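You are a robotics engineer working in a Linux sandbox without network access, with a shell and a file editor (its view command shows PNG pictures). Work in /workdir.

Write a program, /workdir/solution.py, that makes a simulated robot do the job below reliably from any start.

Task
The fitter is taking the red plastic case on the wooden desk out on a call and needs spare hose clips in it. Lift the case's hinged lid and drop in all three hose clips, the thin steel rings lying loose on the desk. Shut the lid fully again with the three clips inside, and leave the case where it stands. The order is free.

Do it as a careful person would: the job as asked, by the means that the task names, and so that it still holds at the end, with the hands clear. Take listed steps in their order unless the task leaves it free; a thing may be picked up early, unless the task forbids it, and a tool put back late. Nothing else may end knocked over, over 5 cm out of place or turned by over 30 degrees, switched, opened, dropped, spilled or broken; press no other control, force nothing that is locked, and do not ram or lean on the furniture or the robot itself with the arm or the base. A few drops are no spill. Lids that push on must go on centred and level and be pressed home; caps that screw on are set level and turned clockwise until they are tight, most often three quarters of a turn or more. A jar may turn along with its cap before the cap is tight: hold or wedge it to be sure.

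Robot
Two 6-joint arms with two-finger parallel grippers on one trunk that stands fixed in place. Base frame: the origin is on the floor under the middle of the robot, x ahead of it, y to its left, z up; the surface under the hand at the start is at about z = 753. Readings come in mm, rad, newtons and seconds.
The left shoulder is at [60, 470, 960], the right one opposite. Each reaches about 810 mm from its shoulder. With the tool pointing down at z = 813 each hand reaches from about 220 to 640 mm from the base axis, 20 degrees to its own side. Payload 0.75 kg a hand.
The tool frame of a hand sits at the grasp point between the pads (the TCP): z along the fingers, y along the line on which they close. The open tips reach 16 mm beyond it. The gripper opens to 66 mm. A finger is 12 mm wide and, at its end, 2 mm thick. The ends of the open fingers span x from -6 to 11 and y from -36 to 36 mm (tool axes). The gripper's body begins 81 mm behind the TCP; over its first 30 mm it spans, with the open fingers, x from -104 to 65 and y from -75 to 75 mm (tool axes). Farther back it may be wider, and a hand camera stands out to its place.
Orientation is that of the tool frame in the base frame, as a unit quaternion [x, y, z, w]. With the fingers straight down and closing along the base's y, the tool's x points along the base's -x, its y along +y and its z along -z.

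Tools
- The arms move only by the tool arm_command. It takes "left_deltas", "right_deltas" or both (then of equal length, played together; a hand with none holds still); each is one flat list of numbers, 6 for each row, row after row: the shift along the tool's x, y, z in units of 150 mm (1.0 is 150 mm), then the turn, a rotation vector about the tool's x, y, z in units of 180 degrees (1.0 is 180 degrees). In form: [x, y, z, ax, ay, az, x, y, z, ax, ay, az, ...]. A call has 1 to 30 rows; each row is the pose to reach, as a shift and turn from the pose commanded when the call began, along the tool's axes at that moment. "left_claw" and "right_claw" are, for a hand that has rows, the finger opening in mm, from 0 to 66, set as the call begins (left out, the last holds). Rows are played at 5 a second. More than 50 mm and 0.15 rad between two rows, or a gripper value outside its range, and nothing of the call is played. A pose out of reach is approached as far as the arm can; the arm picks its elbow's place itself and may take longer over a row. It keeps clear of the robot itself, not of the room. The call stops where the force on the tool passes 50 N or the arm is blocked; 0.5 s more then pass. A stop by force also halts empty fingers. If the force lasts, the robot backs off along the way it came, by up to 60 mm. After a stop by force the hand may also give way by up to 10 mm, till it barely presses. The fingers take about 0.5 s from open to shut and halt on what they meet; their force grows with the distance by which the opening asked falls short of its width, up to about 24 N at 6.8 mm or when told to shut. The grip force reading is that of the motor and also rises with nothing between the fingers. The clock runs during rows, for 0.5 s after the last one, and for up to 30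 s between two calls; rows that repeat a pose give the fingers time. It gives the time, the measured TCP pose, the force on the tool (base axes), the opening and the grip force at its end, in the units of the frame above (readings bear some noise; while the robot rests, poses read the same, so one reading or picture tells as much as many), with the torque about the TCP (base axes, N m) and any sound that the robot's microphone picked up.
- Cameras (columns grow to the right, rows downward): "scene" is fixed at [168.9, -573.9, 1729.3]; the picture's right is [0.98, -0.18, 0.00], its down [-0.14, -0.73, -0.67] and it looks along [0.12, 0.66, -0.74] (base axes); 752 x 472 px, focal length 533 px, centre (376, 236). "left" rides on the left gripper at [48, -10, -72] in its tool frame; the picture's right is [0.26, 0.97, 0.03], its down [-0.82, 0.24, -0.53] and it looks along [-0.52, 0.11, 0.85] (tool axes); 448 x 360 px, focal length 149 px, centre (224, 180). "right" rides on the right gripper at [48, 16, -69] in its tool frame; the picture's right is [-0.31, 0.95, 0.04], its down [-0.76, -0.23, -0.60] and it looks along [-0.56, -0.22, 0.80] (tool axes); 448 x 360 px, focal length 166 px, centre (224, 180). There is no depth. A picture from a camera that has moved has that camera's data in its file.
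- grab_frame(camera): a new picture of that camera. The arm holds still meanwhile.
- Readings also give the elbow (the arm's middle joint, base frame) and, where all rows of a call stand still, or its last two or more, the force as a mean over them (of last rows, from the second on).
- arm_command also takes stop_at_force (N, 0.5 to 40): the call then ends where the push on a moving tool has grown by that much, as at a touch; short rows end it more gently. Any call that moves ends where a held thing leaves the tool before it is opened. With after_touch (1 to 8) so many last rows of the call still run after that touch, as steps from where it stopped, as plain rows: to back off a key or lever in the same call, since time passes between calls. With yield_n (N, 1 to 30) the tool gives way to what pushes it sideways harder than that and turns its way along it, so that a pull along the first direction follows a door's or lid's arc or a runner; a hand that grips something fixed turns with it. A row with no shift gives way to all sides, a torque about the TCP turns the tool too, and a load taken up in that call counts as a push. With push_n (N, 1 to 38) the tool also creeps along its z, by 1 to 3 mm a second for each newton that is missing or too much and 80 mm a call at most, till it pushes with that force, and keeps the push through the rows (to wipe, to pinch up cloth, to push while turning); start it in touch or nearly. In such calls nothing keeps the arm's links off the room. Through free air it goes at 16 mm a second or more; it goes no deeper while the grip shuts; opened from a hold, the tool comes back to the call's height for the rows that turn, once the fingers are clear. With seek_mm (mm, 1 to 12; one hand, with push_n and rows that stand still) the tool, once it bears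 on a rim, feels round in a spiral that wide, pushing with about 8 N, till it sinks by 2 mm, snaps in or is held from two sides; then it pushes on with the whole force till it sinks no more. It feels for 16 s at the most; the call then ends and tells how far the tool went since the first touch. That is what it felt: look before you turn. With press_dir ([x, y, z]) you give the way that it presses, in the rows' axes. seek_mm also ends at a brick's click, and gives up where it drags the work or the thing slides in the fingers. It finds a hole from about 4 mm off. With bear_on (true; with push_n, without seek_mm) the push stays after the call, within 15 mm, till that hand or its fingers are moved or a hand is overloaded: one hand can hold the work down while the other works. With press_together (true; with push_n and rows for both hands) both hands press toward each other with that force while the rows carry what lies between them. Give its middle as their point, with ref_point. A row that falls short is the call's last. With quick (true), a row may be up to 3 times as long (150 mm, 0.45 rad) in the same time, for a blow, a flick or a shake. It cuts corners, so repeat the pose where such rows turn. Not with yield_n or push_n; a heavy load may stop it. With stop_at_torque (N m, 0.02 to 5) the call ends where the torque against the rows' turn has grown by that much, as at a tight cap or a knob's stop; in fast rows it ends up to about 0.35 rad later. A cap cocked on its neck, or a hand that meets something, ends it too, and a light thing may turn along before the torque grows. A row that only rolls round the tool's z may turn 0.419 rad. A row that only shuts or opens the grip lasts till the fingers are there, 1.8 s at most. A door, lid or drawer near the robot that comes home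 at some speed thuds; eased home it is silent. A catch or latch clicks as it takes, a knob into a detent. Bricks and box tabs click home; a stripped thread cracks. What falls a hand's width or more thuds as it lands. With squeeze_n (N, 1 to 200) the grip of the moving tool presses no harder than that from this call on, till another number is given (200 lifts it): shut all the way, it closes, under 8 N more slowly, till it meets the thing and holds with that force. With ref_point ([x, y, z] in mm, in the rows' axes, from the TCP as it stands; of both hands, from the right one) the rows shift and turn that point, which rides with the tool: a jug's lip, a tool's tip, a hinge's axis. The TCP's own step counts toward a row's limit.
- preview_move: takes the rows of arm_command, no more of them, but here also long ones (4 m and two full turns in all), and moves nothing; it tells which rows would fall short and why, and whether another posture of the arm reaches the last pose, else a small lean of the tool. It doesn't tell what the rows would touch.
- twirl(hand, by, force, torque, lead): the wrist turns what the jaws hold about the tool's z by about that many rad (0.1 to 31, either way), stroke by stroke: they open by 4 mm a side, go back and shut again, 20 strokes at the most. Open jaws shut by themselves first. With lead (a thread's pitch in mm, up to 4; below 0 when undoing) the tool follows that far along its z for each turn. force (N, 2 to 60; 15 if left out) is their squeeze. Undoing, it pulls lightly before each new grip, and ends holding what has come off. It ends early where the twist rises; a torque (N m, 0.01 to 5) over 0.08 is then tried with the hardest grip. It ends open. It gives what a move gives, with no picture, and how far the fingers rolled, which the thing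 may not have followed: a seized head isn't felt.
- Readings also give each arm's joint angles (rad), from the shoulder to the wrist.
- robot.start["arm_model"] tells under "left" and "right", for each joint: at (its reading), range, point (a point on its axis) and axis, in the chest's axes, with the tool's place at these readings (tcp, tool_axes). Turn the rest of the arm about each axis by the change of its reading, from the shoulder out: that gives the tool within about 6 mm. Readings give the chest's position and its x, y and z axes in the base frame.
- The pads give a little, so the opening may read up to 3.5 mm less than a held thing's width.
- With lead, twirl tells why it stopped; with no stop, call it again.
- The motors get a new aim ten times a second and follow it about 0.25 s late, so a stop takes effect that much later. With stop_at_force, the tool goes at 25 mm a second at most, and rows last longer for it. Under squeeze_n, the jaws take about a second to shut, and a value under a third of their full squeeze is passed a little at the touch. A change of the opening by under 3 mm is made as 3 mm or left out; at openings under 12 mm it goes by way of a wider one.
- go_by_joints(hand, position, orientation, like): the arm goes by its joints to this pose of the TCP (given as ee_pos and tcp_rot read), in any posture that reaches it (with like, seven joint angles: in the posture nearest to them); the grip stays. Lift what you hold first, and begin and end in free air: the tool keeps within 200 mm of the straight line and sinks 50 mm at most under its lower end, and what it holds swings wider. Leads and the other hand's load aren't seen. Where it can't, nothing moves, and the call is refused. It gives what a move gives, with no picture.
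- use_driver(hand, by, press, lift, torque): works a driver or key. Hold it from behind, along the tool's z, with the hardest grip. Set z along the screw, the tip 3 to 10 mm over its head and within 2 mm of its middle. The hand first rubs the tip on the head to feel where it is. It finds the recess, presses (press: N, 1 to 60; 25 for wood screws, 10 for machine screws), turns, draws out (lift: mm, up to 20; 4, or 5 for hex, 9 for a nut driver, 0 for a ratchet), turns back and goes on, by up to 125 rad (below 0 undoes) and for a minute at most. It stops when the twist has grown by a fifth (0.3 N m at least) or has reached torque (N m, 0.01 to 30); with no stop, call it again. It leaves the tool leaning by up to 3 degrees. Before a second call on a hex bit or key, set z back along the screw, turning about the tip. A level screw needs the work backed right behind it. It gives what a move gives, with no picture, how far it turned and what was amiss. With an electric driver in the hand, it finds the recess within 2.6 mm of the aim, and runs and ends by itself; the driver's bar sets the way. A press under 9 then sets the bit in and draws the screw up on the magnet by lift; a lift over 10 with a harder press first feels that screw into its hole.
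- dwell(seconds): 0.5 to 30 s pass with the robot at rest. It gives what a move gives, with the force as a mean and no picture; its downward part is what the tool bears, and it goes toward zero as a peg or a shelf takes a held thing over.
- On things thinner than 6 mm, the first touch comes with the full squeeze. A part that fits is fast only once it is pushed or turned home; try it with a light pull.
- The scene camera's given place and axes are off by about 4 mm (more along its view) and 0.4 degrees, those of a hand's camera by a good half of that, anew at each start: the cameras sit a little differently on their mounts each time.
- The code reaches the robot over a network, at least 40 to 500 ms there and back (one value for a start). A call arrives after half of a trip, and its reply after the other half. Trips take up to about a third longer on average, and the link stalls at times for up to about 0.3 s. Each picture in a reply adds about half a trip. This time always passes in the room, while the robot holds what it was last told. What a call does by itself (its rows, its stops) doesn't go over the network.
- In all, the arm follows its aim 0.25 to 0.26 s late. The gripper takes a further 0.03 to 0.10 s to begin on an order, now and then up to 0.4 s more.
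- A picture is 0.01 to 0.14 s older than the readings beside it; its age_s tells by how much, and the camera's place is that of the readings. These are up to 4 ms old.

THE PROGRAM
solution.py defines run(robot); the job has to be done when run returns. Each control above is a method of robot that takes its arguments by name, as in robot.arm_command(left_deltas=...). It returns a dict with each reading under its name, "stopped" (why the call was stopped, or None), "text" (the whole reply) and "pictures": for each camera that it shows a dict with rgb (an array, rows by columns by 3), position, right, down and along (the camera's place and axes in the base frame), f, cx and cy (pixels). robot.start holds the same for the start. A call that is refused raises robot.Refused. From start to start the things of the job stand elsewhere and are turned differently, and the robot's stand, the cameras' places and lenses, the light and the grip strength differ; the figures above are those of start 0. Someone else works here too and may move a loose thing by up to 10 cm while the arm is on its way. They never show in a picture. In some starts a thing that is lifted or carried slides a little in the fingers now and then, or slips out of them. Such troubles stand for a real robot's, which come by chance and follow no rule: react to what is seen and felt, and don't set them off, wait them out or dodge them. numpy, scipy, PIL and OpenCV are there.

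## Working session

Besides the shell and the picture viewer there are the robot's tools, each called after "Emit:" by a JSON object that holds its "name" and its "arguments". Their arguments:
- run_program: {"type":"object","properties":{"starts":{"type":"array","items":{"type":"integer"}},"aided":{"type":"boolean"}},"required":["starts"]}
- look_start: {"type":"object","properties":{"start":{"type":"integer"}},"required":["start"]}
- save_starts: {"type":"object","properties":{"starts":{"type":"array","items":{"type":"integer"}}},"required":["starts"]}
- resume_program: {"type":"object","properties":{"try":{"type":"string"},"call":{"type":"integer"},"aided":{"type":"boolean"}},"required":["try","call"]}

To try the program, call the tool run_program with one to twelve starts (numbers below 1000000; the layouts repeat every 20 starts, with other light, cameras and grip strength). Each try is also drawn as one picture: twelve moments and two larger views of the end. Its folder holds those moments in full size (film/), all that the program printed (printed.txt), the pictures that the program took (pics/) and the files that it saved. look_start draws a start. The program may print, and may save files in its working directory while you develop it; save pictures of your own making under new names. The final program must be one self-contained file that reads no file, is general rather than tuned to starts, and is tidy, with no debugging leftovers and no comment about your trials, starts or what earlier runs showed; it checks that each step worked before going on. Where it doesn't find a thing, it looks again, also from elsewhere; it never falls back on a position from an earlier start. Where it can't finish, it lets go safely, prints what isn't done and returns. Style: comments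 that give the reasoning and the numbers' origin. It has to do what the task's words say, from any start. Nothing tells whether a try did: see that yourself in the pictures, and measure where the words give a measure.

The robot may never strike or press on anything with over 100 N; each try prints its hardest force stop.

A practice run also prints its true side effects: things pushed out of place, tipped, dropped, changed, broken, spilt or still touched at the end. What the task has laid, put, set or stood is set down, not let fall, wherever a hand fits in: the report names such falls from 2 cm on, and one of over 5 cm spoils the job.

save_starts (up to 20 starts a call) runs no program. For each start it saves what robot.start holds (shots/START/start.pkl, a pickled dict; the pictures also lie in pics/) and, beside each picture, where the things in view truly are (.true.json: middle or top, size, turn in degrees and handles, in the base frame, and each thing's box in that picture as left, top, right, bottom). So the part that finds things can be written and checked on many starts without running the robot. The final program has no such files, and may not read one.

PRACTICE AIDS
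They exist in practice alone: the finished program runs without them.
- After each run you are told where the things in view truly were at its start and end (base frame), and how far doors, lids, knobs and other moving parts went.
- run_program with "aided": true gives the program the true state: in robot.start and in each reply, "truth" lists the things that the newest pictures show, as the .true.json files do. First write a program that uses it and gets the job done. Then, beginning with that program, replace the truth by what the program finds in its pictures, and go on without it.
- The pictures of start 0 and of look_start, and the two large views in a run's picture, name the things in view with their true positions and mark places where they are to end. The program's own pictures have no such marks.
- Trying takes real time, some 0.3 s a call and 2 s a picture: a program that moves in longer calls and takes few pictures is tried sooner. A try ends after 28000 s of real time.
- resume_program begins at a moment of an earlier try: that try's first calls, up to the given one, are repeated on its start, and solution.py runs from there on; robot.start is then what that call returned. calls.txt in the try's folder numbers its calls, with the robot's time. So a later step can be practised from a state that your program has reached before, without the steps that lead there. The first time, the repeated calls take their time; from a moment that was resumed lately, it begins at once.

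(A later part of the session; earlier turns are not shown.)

Emit:
{"name": "run_program", "arguments": {"starts": [213,221,223,226,227,232,236,239], "aided": true}}

```text
start 213: the program ran to its end; ended at 410 s after 234 calls; force stops 0; side effects: none; picture: runs/032_start213/film.png
truly, at the start (base frame, mm): tool case lid middle [494.0, 125.0, 821.0], turned to -0.0 degrees (shut 0.0, open 60.0); hose clip middle [462.0, -239.0, 756.0], turned -71.0 degrees; hose clip middle [426.0, 437.0, 756.0], turned 74.0 degrees; hose clip middle [462.0, -136.0, 756.0], turned 177.0 degrees; threading die middle [393.0, 66.0, 762.0], turned -94.0 degrees
truly, at the end (base frame, mm): tool case lid middle [499.0, 121.0, 821.0], turned to 0.0 degrees (shut 0.0, open 60.0); hose clip middle [454.0, 147.0, 766.0], turned -18.0 degrees
truly, parts that move: tool case lid turns from 0 (shut) to 60 (open) degrees: -0 at the start, -0 to 52.6 on the way, 0 at the end; far pedestal top drawer slides from 0 (shut) to 400 (open) mm: 20 at the start, 20 to 20 on the way, 20 at the end
a move of the right arm was refused; looking again
there is no clip between the fingers; looking again
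there is no clip between the fingers; looking again
   >> 224 heard: click
The clips are in the case and its lid is shut.

start 221: the program ran to its end; ended at 345 s after 208 calls; force stops 0; side effects: none; picture: runs/032_start221/film.png
truly, at the start (base frame, mm): tool case lid middle [557.0, -49.0, 827.0], turned to -0.0 degrees (shut 0.0, open 60.0); hose clip middle [356.0, -373.0, 752.0], turned -177.0 degrees; hose clip middle [426.0, 232.0, 752.0], turned -13.0 degrees; hose clip middle [519.0, -263.0, 752.0], turned -112.0 degrees
truly, at the end (base frame, mm): tool case lid middle [560.0, -48.0, 827.0], turned to -0.0 degrees (shut 0.0, open 60.0); hose clip middle [440.0, -233.0, 761.0], turned -109.0 degrees; red tool case top [561.0, -48.0, 752.0], turned -94.0 degrees; hose clip middle [507.0, -13.0, 758.0], turned -7.0 degrees; hose clip middle [499.0, -71.0, 758.0], turned 143.0 degrees
truly, parts that move: tool case lid turns from 0 (shut) to 60 (open) degrees: -0 at the start, -0 to 51.4 on the way, -0 at the end; far pedestal top drawer slides from 0 (shut) to 400 (open) mm: 20 at the start, 20 to 20 on the way, 20 at the end
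a clip is no longer where it was seen; looking again
   >> 62 heard: thud
there is no clip between the fingers; looking again
there is no clip between the fingers; looking again
   >> 199 heard: click
Not done: only 2 of the 3 clips are known to be in the case

start 223: the program ran to its end; ended at 327 s after 187 calls; force stops 0; side effects: none; picture: runs/032_start223/film.png
truly, at the start (base frame, mm): tool case lid middle [502.0, 48.0, 854.0], turned to 8.4 degrees (shut 0.0, open 60.0); hose clip middle [445.0, -268.0, 762.0], turned -126.0 degrees; hose clip middle [541.0, 296.0, 762.0], turned -157.0 degrees; hose clip middle [603.0, -181.0, 762.0], turned -22.0 degrees
truly, at the end (base frame, mm): tool case lid middle [498.0, 48.0, 830.0], turned to 0.0 degrees (shut 0.0, open 60.0); hose clip middle [447.0, -25.0, 766.0], turned 8.0 degrees; hose clip middle [443.0, 72.0, 766.0], turned -106.0 degrees
truly, parts that move: tool case lid turns from 0 (shut) to 60 (open) degrees: 8.4 at the start, 0 to 54.7 on the way, 0 at the end; middle pedestal top drawer slides from 0 (shut) to 400 (open) mm: 0 at the start, 0 to 0 on the way, 0 at the end
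there is no clip between the fingers; looking again
there is no clip between the fingers; looking again
   >> 178 heard: click
The clips are in the case and its lid is shut.

start 226: the program ran to its end; ended at 339 s after 188 calls; force stops 0; side effects: none; picture: runs/032_start226/film.png
truly, at the start (base frame, mm): tool case lid middle [466.0, 40.0, 829.0], turned to -0.0 degrees (shut 0.0, open 60.0); hose clip middle [383.0, -311.0, 755.0], turned 157.0 degrees; hose clip middle [320.0, 237.0, 755.0], turned 25.0 degrees; hose clip middle [517.0, -170.0, 755.0], turned 106.0 degrees
truly, at the end (base frame, mm): tool case lid middle [472.0, 34.0, 829.0], turned to -0.0 degrees (shut 0.0, open 60.0); hose clip middle [400.0, 86.0, 760.0], turned 1.0 degrees
truly, parts that move: tool case lid turns from 0 (shut) to 60 (open) degrees: -0 at the start, -0 to 53.5 on the way, -0 at the end; far pedestal top drawer slides from 0 (shut) to 400 (open) mm: 20 at the start, 20 to 20 on the way, 20 at the end
there is no clip between the fingers; looking again
there is no clip between the fingers; looking again
   >> 179 heard: click
Not done: only 2 of the 3 clips are known to be in the case

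start 227: the program ran to its end; ended at 363 s after 211 calls; force stops 0; side effects: none; picture: runs/032_start227/film.png
truly, at the start (base frame, mm): tool case lid middle [494.0, 46.0, 831.0], turned to -0.0 degrees (shut 0.0, open 60.0); hose clip middle [417.0, -229.0, 756.0], turned 68.0 degrees; hose clip middle [496.0, 212.0, 756.0], turned 104.0 degrees; hose clip middle [495.0, -169.0, 756.0], turned -32.0 degrees
truly, at the end (base frame, mm): tool case lid middle [496.0, 46.0, 831.0], turned to -0.0 degrees (shut 0.0, open 60.0); hose clip middle [437.0, -34.0, 761.0], turned -165.0 degrees; hose clip middle [443.0, 80.0, 761.0], turned 164.0 degrees
truly, parts that move: tool case lid turns from 0 (shut) to 60 (open) degrees: -0 at the start, -0 to 53.1 on the way, -0 at the end; far pedestal top drawer slides from 0 (shut) to 400 (open) mm: 20 at the start, 20 to 20 on the way, 20 at the end
the case is not where it was seen before; looking again
   >> 64 heard: thud
there is no clip between the fingers; looking again
there is no clip between the fingers; looking again
   >> 202 heard: click
The clips are in the case and its lid is shut.

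start 232: the program ran to its end; ended at 360 s after 189 calls; force stops 0; side effects: none; picture: runs/032_start232/film.png
truly, at the start (base frame, mm): tool case lid middle [510.0, 36.0, 843.0], turned to 7.3 degrees (shut 0.0, open 60.0); hose clip middle [359.0, -161.0, 756.0], turned -8.0 degrees; hose clip middle [396.0, 242.0, 756.0], turned 22.0 degrees; hose clip middle [445.0, -167.0, 756.0], turned -44.0 degrees
truly, at the end (base frame, mm): tool case lid middle [506.0, 37.0, 823.0], turned to -0.0 degrees (shut 0.0, open 60.0); hose clip middle [467.0, 78.0, 761.0], turned 45.0 degrees; threading die middle [427.0, 127.0, 762.0], turned -112.0 degrees
truly, parts that move: tool case lid turns from 0 (shut) to 60 (open) degrees: 7.3 at the start, -0 to 52.9 on the way, -0 at the end
the case is not where it was seen before; looking again
a clip is no longer where it was seen; looking again
   >> 52 heard: thud
there is no clip between the fingers; looking again
there is no clip between the fingers; looking again
   >> 180 heard: click
The clips are in the case and its lid is shut.

start 236: the program ran to its end; ended at 342 s after 186 calls; force stops 0; side effects: none; picture: runs/032_start236/film.png
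truly, at the start (base frame, mm): tool case lid middle [621.0, -13.0, 850.0], turned to 4.7 degrees (shut 0.0, open 60.0); hose clip middle [532.0, -301.0, 764.0], turned 172.0 degrees; hose clip middle [576.0, 295.0, 764.0], turned -47.0 degrees; hose clip middle [612.0, -203.0, 764.0], turned -163.0 degrees
truly, at the end (base frame, mm): tool case lid middle [622.0, -11.0, 836.0], turned to -0.0 degrees (shut 0.0, open 60.0); hose clip middle [563.0, -35.0, 769.0], turned -130.0 degrees
truly, parts that move: tool case lid turns from 0 (shut) to 60 (open) degrees: 4.7 at the start, -0 to 54.1 on the way, -0 at the end; middle pedestal top drawer slides from 0 (shut) to 400 (open) mm: 0 at the start, 0 to 0 on the way, 0 at the end
a clip is no longer where it was seen; looking again
there is no clip between the fingers; looking again
   >> 94 heard: thud
there is no clip between the fingers; looking again
   >> 177 heard: click
The clips are in the case and its lid is shut.

start 239: the program ran to its end; ended at 362 s after 205 calls; force stops 0; side effects: none; picture: runs/032_start239/film.png
truly, at the start (base frame, mm): tool case lid middle [547.0, 14.0, 841.0], turned to 6.2 degrees (shut 0.0, open 60.0); hose clip middle [330.0, -344.0, 756.0], turned 10.0 degrees; hose clip middle [428.0, 221.0, 756.0], turned -77.0 degrees; hose clip middle [436.0, -213.0, 756.0], turned -176.0 degrees
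truly, at the end (base frame, mm): tool case lid middle [544.0, 14.0, 823.0], turned to 0.0 degrees (shut 0.0, open 60.0); hose clip middle [496.0, 42.0, 761.0], turned 179.0 degrees
truly, parts that move: tool case lid turns from 0 (shut) to 60 (open) degrees: 6.2 at the start, 0 to 54.5 on the way, 0 at the end; middle pedestal top drawer slides from 0 (shut) to 400 (open) mm: 76 at the start, 76 to 76 on the way, 76 at the end; far pedestal top drawer slides from 0 (shut) to 400 (open) mm: 20 at the start, 20 to 20 on the way, 20 at the end
the case is not where it was seen before; looking again
a clip is no longer where it was seen; looking again
there is no clip between the fingers; looking again
a clip is no longer where it was seen; looking again
   >> 113 stopped in row 11 (right hand): the held thing left the tool; the commanded pose is now the measured one
the right arm was held up; looking again
   >> 196 heard: click
The clips are in the case and its lid is shut.
```

```bash
cd /workdir; ls; wc -l src/*.py; cat dev/mk.sh; cat src/a_geom.py src/b_case.py
```

```text
dev
pics
runs
shots
solution.py
src
start0
  112 src/a_geom.py
  202 src/b_case.py
   75 src/c_ring.py
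  211 src/d_arm.py
  176 src/e_room.py
  240 src/f_lid.py
  257 src/g_clip.py
   55 src/h_job.py
 1328 total
cd /workdir; cat src/*.py dev/wrap.py $(for f in "$@"; do echo dev/$f.py; done) > solution.py
import contextlib
import copy
import itertools

import cv2
import numpy as np
from scipy.ndimage import map_coordinates
from scipy.optimize import least_squares, minimize
from scipy.spatial.transform import Rotation

UP = np.array([0.0, 0.0, 1.0])
DESK = 750.0    # the desk's height to within a centimetre; the pictures tell the rest
rad = np.radians


class GiveUp(Exception):
    """A step cannot be done; the message says which."""


# ---------------------------------------------------------------- geometry

def unit(v):
    v = np.asarray(v, float)
    return v / np.linalg.norm(v, axis=-1, keepdims=True)


def turn(vector):
    """Rotation matrix of a rotation vector."""
    return cv2.Rodrigues(np.asarray(vector, float))[0]


def rotvec(matrix):
    return Rotation.from_matrix(matrix).as_rotvec()


def rot_y(angle):
    return turn([0, angle, 0])


def rot_z(angle):
    return turn([0, 0, angle])


def heading(angle):
    return np.array([np.cos(angle), np.sin(angle), 0.0])


COMPASS = np.array([heading(a) for a in np.arange(72) * np.pi / 36])


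def tool_frame(lean_to, lean, yaw):
    """Fingers down with the camera looking towards `yaw`, then swung by `lean`
    so that they point towards the compass direction `lean_to`."""
    return turn(lean * np.cross(heading(lean_to), UP)) @ rot_z(yaw) @ rot_y(np.pi)


def box_corners(xs, ys, zs):
    return np.array([[x, y, z] for x in xs for y in ys for z in zs], float)


class View:
    """A picture with its camera; a hand's view also knows the hand's pose and opening."""

    def __init__(self, picture, hand=None):
        self.rgb = np.asarray(picture["rgb"])[..., :3].astype(np.float32)
        self.origin = np.array(picture["position"], float)
        self.axes = np.column_stack([picture[k] for k in ("right", "down", "along")])
        self.f = picture["f"]
        self.centre = np.array([picture["cx"], picture["cy"]]) - 0.5
        self.tcp, self.tool, self.opening = hand or (None, None, None)

    def moved(self, error):
        """The same view with the hand shifted by error[:3] and turned by error[3:] about the TCP."""
        other, R = copy.copy(self), turn(error[3:6])
        other.tcp = self.tcp + error[:3]
        other.origin = other.tcp + R @ (self.origin - self.tcp)
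        other.axes, other.tool = R @ self.axes, R @ self.tool
        return other

    def project(self, points):
        c = (np.asarray(points) - self.origin) @ self.axes
        return self.centre + self.f * c[..., :2] / np.maximum(c[..., 2:], 1.0)

    def rays(self, pixels):
        d = (np.asarray(pixels, float) - self.centre) / self.f
        return np.concatenate([d, np.ones_like(d[..., :1])], -1) @ self.axes.T

    def on_plane(self, pixels, z):
        d = self.rays(pixels)
        return self.origin + d * (z - self.origin[2]) / np.minimum(d[..., 2:], -1e-3)

    def shows(self, pixels):
        """Which pixels lie in the picture and are not covered by the hand's own fingers."""
        h, w = self.rgb.shape[:2]
        u, v = pixels[..., 0], pixels[..., 1]
        free = (u > 1) & (u < w - 2) & (v > 1) & (v < h - 2)
        if self.tcp is None:
            return free
        eye, d = (self.origin - self.tcp) @ self.tool, self.rays(pixels) @ self.tool
        # A finger is a wedge that ends 16 mm past the TCP and grows towards its root;
        # each ray is tested where it crosses the finger's near and far face.
        for face in (8.0, -6.0):
            hit = eye + d * (face - eye[0]) / np.minimum(d[..., :1], -1e-3)
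            back, out = 20 - hit[..., 2], np.abs(hit[..., 1]) - self.opening / 2
            free &= ~((back > 0) & (out > -5 - 0.08 * back) & (out < 6 + 1.2 * back))
        return free


def sample(image, pixels):
    return map_coordinates(image, [pixels[..., 1], pixels[..., 0]], order=1, mode="nearest")


# ---------------------------------------------------------------- the case

def redness(rgb):
    """About 0 on grey and black, 0.1 to 0.25 on the wood, 0.3 to 0.7 on the red plastic."""
    r, g = rgb[..., 0], rgb[..., 1]
    return (r - g) / (r + g + 30)


class Case:
    """Place, size and lid angle of the case.

    Its own frame starts on the desk under its middle, x towards the hinge, y to the left.
    The lid's frame starts on the hinge.  The proportions are measured off pictures of the
    case and given in case lengths, since only its overall size varies.
    """
    HALF_WIDTH, WALL, RIM, HINGE, LID_TOP, ROUND = 0.324, 0.012, 0.161, 0.166, 0.110, 0.04
    TAB_FRONT, TAB_UNDER, TAB_TOP, TAB_HALF = -1.06, 0.009, 0.037, 0.0875
    BASE = box_corners((-0.5, 0.5), (-HALF_WIDTH, HALF_WIDTH), (0, RIM))
    TAB = box_corners((TAB_FRONT, -1), (-TAB_HALF, TAB_HALF), (TAB_UNDER, TAB_TOP))
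    LABEL = box_corners((-0.79, -0.21), (-0.2025, 0.2025), (LID_TOP,))
    LID = (box_corners((ROUND - 1, -ROUND), (ROUND - HALF_WIDTH, HALF_WIDTH - ROUND),
                       (ROUND, LID_TOP - ROUND))[:, None]
           + ROUND * unit(box_corners(*[(-1, -0.4, 0.4, 1)] * 3))).reshape(-1, 3)

    def __init__(self, values):
        self.values = np.array(values, float)
        self.origin = self.values[:3]
        self.desk, self.yaw, self.length, self.angle = self.values[2:]
        self.axes = rot_z(self.yaw)
        self.hinge = self.base([0.5, 0, self.HINGE])
        self.lid_axes = self.axes @ rot_y(self.angle)

    cue = staticmethod(redness)

    def with_angle(self, angle):
        return Case([*self.values[:5], angle])

    def base(self, points):
        return self.origin + self.length * np.asarray(points, float) @ self.axes.T

    def lid(self, points):
        return self.hinge + self.length * np.asarray(points, float) @ self.lid_axes.T

    def place(self, points, on_lid):
        return np.where(on_lid[:, None], self.lid(points), self.base(points))

    def outline(self, view):
        """Points where red plastic borders on something else in this view: in their part's frame,
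        whether that is the lid, and the picture direction from red to not red."""
        eye = (view.origin - self.hinge) @ self.lid_axes / self.length
        parts = {"base": (self.BASE, False), "lid": (self.LID, True), "tab": (self.TAB, True)}
        if eye[2] > self.LID_TOP + 0.03:
            parts["label"] = (self.LABEL, True)
        hulls = {}
        for name, (corners, on_lid) in parts.items():
            px = view.project(self.lid(corners) if on_lid else self.base(corners))
            order = cv2.convexHull(px.astype(np.float32), returnPoints=False)[:, 0]
            hulls[name] = corners[order], px[order]

        def covered(name, px):
            a = hulls[name][1]
            e, d = np.roll(a, -1, 0) - a, px[:, None] - a
            return (e[:, 0] * d[..., 1] - e[:, 1] * d[..., 0] >= 0).all(1)

        found = []
        for name, (corners, px) in hulls.items():
            on_lid, dark = parts[name][1], name in ("tab", "label")
            if name == "tab" and eye[0] > -0.98:
                continue
            for i in range(len(px)):
                edge = px[i] - px[i - 1]
                n = min(int(np.linalg.norm(edge) / (2 if name == "tab" else 5)), 40)
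                if n == 0:
                    continue
                t = (np.arange(n)[:, None] + 0.5) / n
                points = corners[i - 1] + t * (corners[i] - corners[i - 1])
                normal = unit([edge[1], -edge[0]])
                beyond = view.project(self.lid(points) if on_lid else self.base(points)) + 2 * normal
                red = covered("base", beyond) | covered("lid", beyond)
                keep = red if dark else ~red & ~covered("tab", beyond - 3 * normal)
                found += [(p, on_lid, -normal if dark else normal) for p in points[keep]]
        # Close up, the rims that face a hand's camera border on the dark gap under a low lid.
        eye = (view.origin - self.origin) @ self.axes / self.length - [0, 0, self.RIM]
        for axis, sign in ((0, -1), (1, -1), (1, 1)) if view.tcp is not None and self.angle < 0.2 else ():
            half = np.array([0.5, self.HALF_WIDTH])
            if sign * eye[axis] - half[axis] > max(0.55 * eye[2], 0.05):
                points = np.full((24, 3), self.RIM)
                points[:, axis] = sign * (half[axis] - self.WALL * (eye[2] > 0))
                points[:, 1 - axis] = half[1 - axis] * np.linspace(-0.93, 0.93 - 0.7 * axis, 24)
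                px = view.project(self.base(points))
                normal = unit((px[-1] - px[0])[::-1] * [1, -1])
                normal *= np.sign(normal @ (view.project(self.base(points[12]) + UP) - px[12]))
                found += [(p, False, normal) for p in points[~covered("tab", px)]]
        return tuple(np.array(column) for column in zip(*found))


class Dies:
    """The nine steel dies in the case: landmarks for a camera too close to see the case's edges."""
    GRID = box_corners((-0.312, 0, 0.312), (-0.194, 0, 0.194), (0,))
    TOP, RADIUS = 19.0, 19.0

    def __init__(self, case, radius=RADIUS):
        self.middles, self.radius = case.base(self.GRID) + self.TOP * UP, radius

    @staticmethod
    def cue(rgb):
        return -redness(rgb)

    def place(self, directions, which):
        return self.middles[which] + self.radius * directions

    def outline(self, view):
        directions, which = np.tile(COMPASS[::4], (9, 1)), np.repeat(np.arange(9), 18)
        rim = self.place(directions, which)
        along = view.project(rim + np.cross(UP, directions)) - view.project(rim)
        return directions, which, unit(along[:, ::-1] * [-1, 1])


def fit_outline(model, values, spread, searches=(12, 7, 4, 2.5)):
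    """Fit model(values) -> (thing, view) so that the thing's outline lies where its cue drops off.

    `spread` is how far each value is expected to be off, `searches` how many pixels to either side
    each round looks.  Returns the values and the share of the outline that lies on a true edge.
    """
    prior = values = np.array(values, float)
    spread = np.array(spread, float)
    thing, view = model(values)
    cue = cv2.GaussianBlur(thing.cue(view.rgb), (0, 0), 0.8)
    share = 0.0
    for search in searches:
        thing, view = model(values)
        points, parts, normals = thing.outline(view)
        px = view.project(thing.place(points, parts))
        steps = np.arange(-search - 1, search + 1.1, 0.5)
        lines = px[:, None] + steps[:, None] * normals[:, None]
        profile, free = sample(cue, lines), view.shows(lines)
        drop = (profile[:, :-4] - profile[:, 4:]) * (free[:, :-4] & free[:, 4:])
        best = np.argmax(drop * (1 - 0.5 * (steps[2:-2] / search) ** 2), axis=1)
        near = np.abs(np.arange(drop.shape[1]) - best[:, None]) <= 3
        # Redness picks the edge; the plain colour step places it without a bias to the dark side.
        colour = np.stack([sample(view.rgb[..., k], lines) for k in range(3)], -1)
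        weight = (((colour[:, 1:-3] - colour[:, 3:-1]) ** 2).sum(-1) + 1) * near
        offset = (weight * steps[2:-2]).sum(1) / weight.sum(1)
        seen = view.shows(px)
        good = seen & (drop[np.arange(len(px)), best] > 0.04)
        if good.sum() < 20:
            return values, 0.0
        target = px + offset[:, None] * normals

        def misses(x):
            t, v = model(prior + x * spread)
            return ((v.project(t.place(points[good], parts[good])) - target[good]) * normals[good]).sum(1)

        def cost(x):
            # Cauchy loss; neighbouring points err together, so each counts for half.
            m, scale = misses(x), search / 4
            return np.r_[0.5 * scale * np.sign(m) * np.sqrt(np.log1p((m / scale) ** 2)), x]

        x = least_squares(cost, (values - prior) / spread, max_nfev=15).x
        values = prior + x * spread
        share = (np.abs(misses(x)) < 1.5).sum() / seen.sum()
    return values, share


def find_case(view):
    """The case in a scene picture, or None: its label is a large hole in a patch of red."""
    red = cv2.GaussianBlur(redness(view.rgb), (0, 0), 1.2)
    guesses = []
    for level in 0.03 * 1.25 ** np.arange(13):
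        contours, tree = cv2.findContours((red > level).astype(np.uint8), cv2.RETR_CCOMP,
                                          cv2.CHAIN_APPROX_NONE)
        for contour, links in zip(contours, tree[0] if contours else []):
            if links[3] < 0 or len(contour) < 80:
                continue
            xy = view.on_plane(contour[:, 0], DESK + 100)[:, :2].astype(np.float32)
            middle, (a, b), degrees = cv2.minAreaRect(xy)
            if not (160 < max(a, b) < 260 and 110 < min(a, b) < 185
                    and cv2.contourArea(xy) > 0.75 * a * b):
                continue
            # The tab is on the end that faces the robot.
            yaw = (rad(degrees + (0 if a > b else 90)) + np.pi / 2) % np.pi - np.pi / 2
            if all(np.hypot(*(np.array(middle) - g[:2])) > 20 for g in guesses):
                guesses.append([*middle, DESK, yaw, min(a, b) / 0.405])
    fits = [fit_outline(lambda v: (Case(v), view), [*guess, rad(angle)], [30, 30, 4, 0.2, 25, 0.2])
            for guess in guesses for angle in (0, 8, 18)]
    values, share = max(fits, key=lambda fit: fit[1], default=(None, 0))
    return Case(values) if share > 0.55 else None


def follow_case(view, case):
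    """The known case in a later scene picture, wherever its lid stands; unchanged if it is hidden."""
    def fit(shift, angle):
        start = case.with_angle(angle).values + [*shift, 0, 0, 0, 0]
        return fit_outline(lambda v: (Case(v), view), start, [20, 20, 0.1, 0.1, 0.1, 0.1])

    values, share = max((fit((0, 0), a) for a in [case.angle, *rad(np.arange(0, 61, 10))]), key=lambda f: f[1])
    if share < 0.55:    # someone may have moved it, by up to 10 cm
        shifts = itertools.product(range(-90, 91, 36), repeat=2)
        values, share = max((fit(shift, case.angle) for shift in shifts), key=lambda f: f[1])
    return Case(values) if share > 0.5 else case
```

```bash
cd /workdir; cat src/c_ring.py src/d_arm.py
```

```text
# ---------------------------------------------------------------- the clips in a picture

CLIP_HEIGHT = 11.0      # the band is 10 to 12 mm wide; the rings' radii run from 14 to 27 mm


class Ring:
    """A clip's top rim, as seen from the point `eye`, with the colours seen inside and outside it."""

    def __init__(self, eye, centre, radius, score, colours):
        self.eye, self.centre, self.radius, self.score, self.colours = eye, centre, radius, score, colours

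    def step_since(self, farther):
        """The camera's step since a look from farther away, in radii, going by the pictures alone."""
        return (farther.centre - farther.eye) / farther.radius - (self.centre - self.eye) / self.radius

    def camera_tilt(self, farther):
        """The turn of the camera that makes this step agree with the one that the arm made."""
        return np.cross(unit(self.step_since(farther)), unit(self.eye - farther.eye))

    def ranged(self, farther):
        """This ring at its true distance and size, which follow from the length of that step."""
        radius = np.linalg.norm(self.eye - farther.eye) / np.linalg.norm(self.step_since(farther))
        scale = np.clip(radius / self.radius, 0.8, 1.25)
        return Ring(self.eye, self.eye + scale * (self.centre - self.eye), scale * self.radius, self.score, self.colours)


def find_rings(view, middle, reach, least):
    """Rings whose top rim is level with `middle` and within `reach` (x, y) of it, best first.

    The picture is laid flat on that level.  A rim is a line that is bluer and brighter than the wood
    or the dark wall beside it.  The score tells how well such a line follows the whole circle:
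    clips get 0.6 to 0.95, wood grain, print and corners up to 0.45.
    """
    cell = float(np.clip(0.6 * np.linalg.norm(middle - view.origin) / view.f, 0.5, 1.2))
    xs, ys = (np.arange(-r - 33, r + 33, cell) for r in reach)
    ground = middle + np.stack([*np.meshgrid(xs, ys), np.zeros((len(ys), len(xs)))], -1)
    px = view.project(ground).astype(np.float32)
    steel = np.log(view.rgb[..., 2] + 0.4 * view.rgb[..., 1] + 25) - 1.5 * redness(view.rgb)
    flat = cv2.GaussianBlur(cv2.remap(steel, px, None, cv2.INTER_CUBIC), (0, 0), 1.6)
    xx, xy, yy = (cv2.Sobel(flat, -1, *order) for order in ((2, 0), (1, 1), (0, 2)))
    strength = np.sqrt(xx ** 2 + 2 * xy ** 2 + yy ** 2 + 0.05 ** 2)     # 0.05 is about the pictures' grain
    ridge = -np.array([xx, xy, yy]) * view.shows(px) / strength

    def across(u, v):
        return np.array([u * u, 2 * u * v, v * v]) / (u * u + v * v + 1e-9)

    radii, matches = np.arange(11.5, 33, cell), []
    for r in radii / cell:
        u, v = np.meshgrid(*[np.arange(-int(r) - 3, int(r) + 4)] * 2)
        band = np.exp(-(np.hypot(u, v) - r) ** 2)
        matches.append(sum(cv2.filter2D(part, -1, kernel)
                           for part, kernel in zip(ridge, across(u, v) * band / band.sum())))
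    best, size = np.max(matches, 0), radii[np.argmax(matches, 0)]
    best[(np.abs(ground - middle)[..., :2] > reach).any(-1)] = 0

    def evidence(circle):
        cells = circle[:2] + circle[2] * COMPASS[:, :2]
        return sum(sample(part, cells) * k for part, k in zip(ridge, across(*COMPASS.T[:2])))

    rings = []
    while best.max() > 0.35:
        row, column = np.unravel_index(best.argmax(), best.shape)
        circle = np.array([column, row, size[row, column] / cell])
        cv2.circle(best, (int(column), int(row)), int(circle[2] + 10 / cell), 0, -1)
        inside, rim, outside = (view.project(ground[row, column] + r * COMPASS)
                                for r in size[row, column] * np.array([0.35, 1, 1]) + [0, 0, 14])
        score = (np.maximum(evidence(circle), 0) ** 3).mean() / max(view.shows(rim).mean(), 0.65)
        if score > least:
            colours = np.array([[np.median(sample(view.rgb[..., k], px)) for k in range(3)] for px in (inside, outside)])
            x, y, r = cell * minimize(lambda c: -evidence(c).mean(), circle, method="Nelder-Mead",
                                      options={"initial_simplex": circle + np.eye(4, 3) / 2, "xatol": 0.02}).x
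            rings.append(Ring(view.origin, ground[0, 0] + [x, y, 0], r, score, colours))
    return sorted((ring for ring in rings if 12.5 < ring.radius < 31), key=lambda ring: -ring.score)


# ---------------------------------------------------------------- the arms

class Fingertips:
    """The dark outline of the open fingertips in their own hand's picture."""
    # Corners in the tool frame, with y counted from the pad; averaged over many pictures.
    CORNERS = np.array([[13.8, 10.1, -9], [8.4, -0.1, 16], [-2.1, -0.1, 16], [-10.8, 2.3, -9]])

    def __init__(self, p, R, opening):
        edges = np.linspace(self.CORNERS[:-1], self.CORNERS[1:], 14, axis=1)[:, 2:-1] + [0, opening / 2, 0]
        self.edges = p + np.vstack([edges, edges[:, ::-1] * [1, -1, 1]]) @ R.T

    @staticmethod
    def cue(rgb):
        return -0.3 * np.log(rgb.sum(-1) + 60)

    @staticmethod
    def place(points, _):
        return points

    def outline(self, view):
        along = np.diff(view.project(self.edges), axis=1).reshape(-1, 2)
        return self.edges[:, :-1].reshape(-1, 3), np.zeros(len(along)), unit(along[:, ::-1] * [-1, 1])


class Arm:
    """One arm: its kinematics, and moves that make up for the friction in its joints."""
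    UPPER, FORE, HAND = 305.9, 300.0, 200.0     # link lengths, as in the robot's arm_model

    def __init__(self, robot, readings, name):
        self.robot, self.readings, self.name = robot, readings, name
        self.side = 1 if name == "left" else -1
        self.shoulder = np.array([60.0, 470.0 * self.side, 960.0])
        self.rest = (self.p, self.R)    # where it waits, out of the way
        self.aim = (self.p, self.R)     # the pose last commanded; the rows of a call count from it
        self.trim = np.zeros((2, 6))    # how this arm's friction differs from lead_range's figures
        self.camera_shift = np.zeros(3)  # true minus given place of the camera, in the tool frame
        self.error = np.zeros(6)        # true minus read pose of the hand, as its camera last showed

    @property
    def p(self):
        return np.array(self.readings[self.name + "_ee_pos"], float)

    @property
    def R(self):
        return Rotation.from_quat(self.readings[self.name + "_tcp_rot"]).as_matrix()

    @property
    def true_pose(self):
        return self.p + self.error[:3], turn(self.error[3:]) @ self.R

    @property
    def opening(self):
        return self.readings[self.name + "_opening"]

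    @property
    def force(self):
        return np.array(self.readings[self.name + "_wrist_force"], float)

    @property
    def resting(self):
        return np.linalg.norm(self.p - self.rest[0]) < 30

    def joints(self, p, R):
        """Waist, shoulder, elbow, forearm roll, wrist pitch and wrist roll, elbow up, zero = upright."""
        x, y, z = p - self.HAND * R[:, 2] - self.shoulder
        a, b = self.UPPER, self.FORE
        d = np.clip(np.sqrt(x * x + y * y + z * z), 50, a + b - 1)
        waist, slope = np.arctan2(y, x), np.arctan2(np.hypot(x, y), z)
        upper = slope - np.arccos((a * a + d * d - b * b) / (2 * a * d))
        fore = slope + np.arccos((b * b + d * d - a * a) / (2 * b * d))
        M = (rot_z(waist) @ rot_y(fore)).T @ R
        return np.array([waist, upper, fore - upper, np.arctan2(M[1, 2], M[0, 2]),
                         np.arccos(np.clip(M[2, 2], -1, 1)), np.arctan2(M[2, 1], -M[2, 0])])

    def pose(self, q):
        upper = rot_z(q[0]) @ rot_y(q[1])
        fore = upper @ rot_y(q[2])
        R = fore @ rot_z(q[3]) @ rot_y(q[4]) @ rot_z(q[5])
        return self.shoulder + self.UPPER * upper[:, 2] + self.FORE * fore[:, 2] + self.HAND * R[:, 2], R

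    def elbow_and_wrist(self, p, R):
        q = self.joints(p, R)
        return self.shoulder + self.UPPER * (rot_z(q[0]) @ rot_y(q[1]))[:, 2], p - self.HAND * R[:, 2]

    def bearing(self, point):
        return np.arctan2(point[1] - self.shoulder[1], point[0] - self.shoulder[0])

    def stretch(self, p, R):
        return np.linalg.norm(p - self.HAND * R[:, 2] - self.shoulder)

    def can_take(self, p, R, slack=0.0):
        """Whether a pose keeps 15 mm short of the straight arm, and off the joints' limits and the
        straight, singular wrist.  Plans are made without slack; a slack of 1 uses most of that reserve."""
        q = self.joints(p, R)
        return (170 < self.stretch(p, R) < 591 + 12 * slack and q[1] < 1.35 + 0.06 * slack
                and 0.35 - 0.2 * slack < q[4] < 2.05 + 0.12 * slack
                and max(abs(q[3]), abs(q[5])) < 2.9 + 0.12 * slack)

    def way_to_rest(self, p, R):
        """The poses that a jump between this pose and the rest pose passes."""
        return [self.pose(q) for q in np.linspace(self.joints(p, R), self.joints(*self.rest), 12)[1:-3]]

    def lead_range(self, q):
        """How far (rad) each joint's command has to be ahead for it to move back or forth.
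        Measured in free air; the shoulder's share grows with the weight that it lifts."""
        out = ((self.pose(q)[0] - self.shoulder) @ heading(q[0]) - 400) / 1000
        return self.trim + [[-0.003, -0.028 - 0.1 * out, -0.010, -0.002, -0.004, -0.004],
                            [0.003, 0.004 - 0.03 * out, 0.006, 0.002, 0.005, 0.004]]

    def as_read(self, p, R):
        """What the readings will show when the hand is truly at this pose."""
        return p - self.error[:3], turn(-self.error[3:]) @ R

    def within_reach(self, p, R):
        """The pose, leant about the TCP by up to 9 degrees if a correction has put it too far out."""
        axis = np.cross(R[:, 2], unit(p - self.HAND * R[:, 2] - self.shoulder))
        angle = np.clip((self.stretch(p, R) - 593) / (self.HAND * np.linalg.norm(axis)), 0, rad(9))
        return p, turn(angle * unit(axis)) @ R

    def go(self, poses, **options):
        """Take the hand truly through the poses, as far as its error is known."""
        self.move([self.within_reach(*self.as_read(*pose)) for pose in poses], **options)

    def move(self, poses, claw=None, step=30.0):
        """Make the readings go through the poses on straight lines, `step` mm a row."""
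        q = self.joints(self.p, self.R)
        lead = np.clip(self.joints(*self.aim) - q, *self.lead_range(q))
        commands = []
        for pose in subdivide([(self.p, self.R), *poses], step, step / 300):
            change = self.joints(*pose) - q
            if not self.can_take(*pose, slack=1) or np.abs(change).max() > 1:
                raise GiveUp(f"the {self.name} arm cannot follow its path")
            q = q + change
            limits = self.lead_range(q)
            lead = np.clip(lead + 10 * change, *limits)
            commands.append(self.pose(q + lead))
        commands = subdivide([self.aim, *commands], 48, 0.14)
        commands.append(commands[-1])
        for first in range(0, len(commands), 30):
            self.send(commands[first:first + 30], claw)
        # A joint that was driven to the end and still missed has more or less friction than thought.
        miss = (q - self.joints(self.p, self.R)) * [0.4, 0.7, 0.5, 0.3, 0.3, 0.3]
        self.trim = np.clip(self.trim + (lead == limits) * miss, -TRIM_LIMIT, TRIM_LIMIT)

    def push(self, shifts, step, claw=None):
        """Shift the command itself, for work in contact: a millimetre that the hand does not
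        follow is about 1.2 N."""
        p, R = self.aim
        return self.send(subdivide([(p, R), *[(p + s, R) for s in np.cumsum(shifts, 0)]], step, 1), claw)

    def call(self, control, aim, **arguments):
        """Run a control that is to end with the command at `aim`, and return the reply's text."""
        try:
            reply = control(**arguments)
        except self.robot.Refused as refusal:
            raise GiveUp(f"a move of the {self.name} arm was refused") from refusal
        self.readings.update(reply)
        if reply["stopped"] or "out of reach" in reply["text"]:
            self.aim = (self.p, self.R)
            raise GiveUp(f"the {self.name} arm was held up")
        self.aim = aim
        return reply["text"]

    def send(self, commands, claw=None):
        p0, R0 = self.aim
        rows = [np.r_[R0.T @ (p - p0) / 150, rotvec(R0.T @ R) / np.pi] for p, R in commands]
        arguments = {self.name + "_deltas": np.concatenate(rows).tolist()}
        if claw is not None:
            arguments[self.name + "_claw"] = float(claw)
        return self.call(self.robot.arm_command, commands[-1], **arguments)

    def jump(self, p, R):
        """Swing through free air by the joints."""
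        q, flip = self.joints(p, R), -self.side
        offset = np.arctan2(60, 300)    # the elbow sits 60 mm beside the upper arm's own axis
        like = [flip * q[0], q[1] - offset, 0, q[2] + offset, flip * q[3], q[4], flip * q[5]]
        self.call(self.robot.go_by_joints, (p, R), hand=self.name, position=p.tolist(),
                  orientation=Rotation.from_matrix(R).as_quat().tolist(), like=list(map(float, like)))

    def grip(self, opening):
        self.send([self.aim] * 5, opening)

    def look(self):
        """A view from the hand.  The camera's given place is off by up to 8 mm, so the first
        picture that shows the open fingertips well is used to set it right."""
        picture = self.robot.grab_frame(camera=self.name)["pictures"][self.name]
        hand = self.p, self.R, self.opening

        def shifted(shift):
            return {**picture, "position": picture["position"] + self.R @ shift}

        if not self.camera_shift.any() and self.opening > 60:
            tips = Fingertips(*hand)
            shift, share = fit_outline(lambda s: (tips, View(shifted(s))), np.zeros(3), [3, 3, 3])
            self.camera_shift = shift * (share > 0.85)
        return View(shifted(self.camera_shift), hand)


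TRIM_LIMIT = np.array([0.003, 0.014, 0.007, 0.002, 0.004, 0.004])


def subdivide(poses, step, angle):
    """Poses along straight lines through the given ones, leaving out the first."""
    out = []
    for (pa, Ra), (pb, Rb) in zip(poses, poses[1:]):
        w = rotvec(Rb @ Ra.T)
        n = int(max(np.linalg.norm(pb - pa) / step, np.linalg.norm(w) / angle)) + 1
        out += [(pa + (pb - pa) * i / n, turn(w * i / n) @ Ra) for i in range(1, n + 1)]
    return out
```

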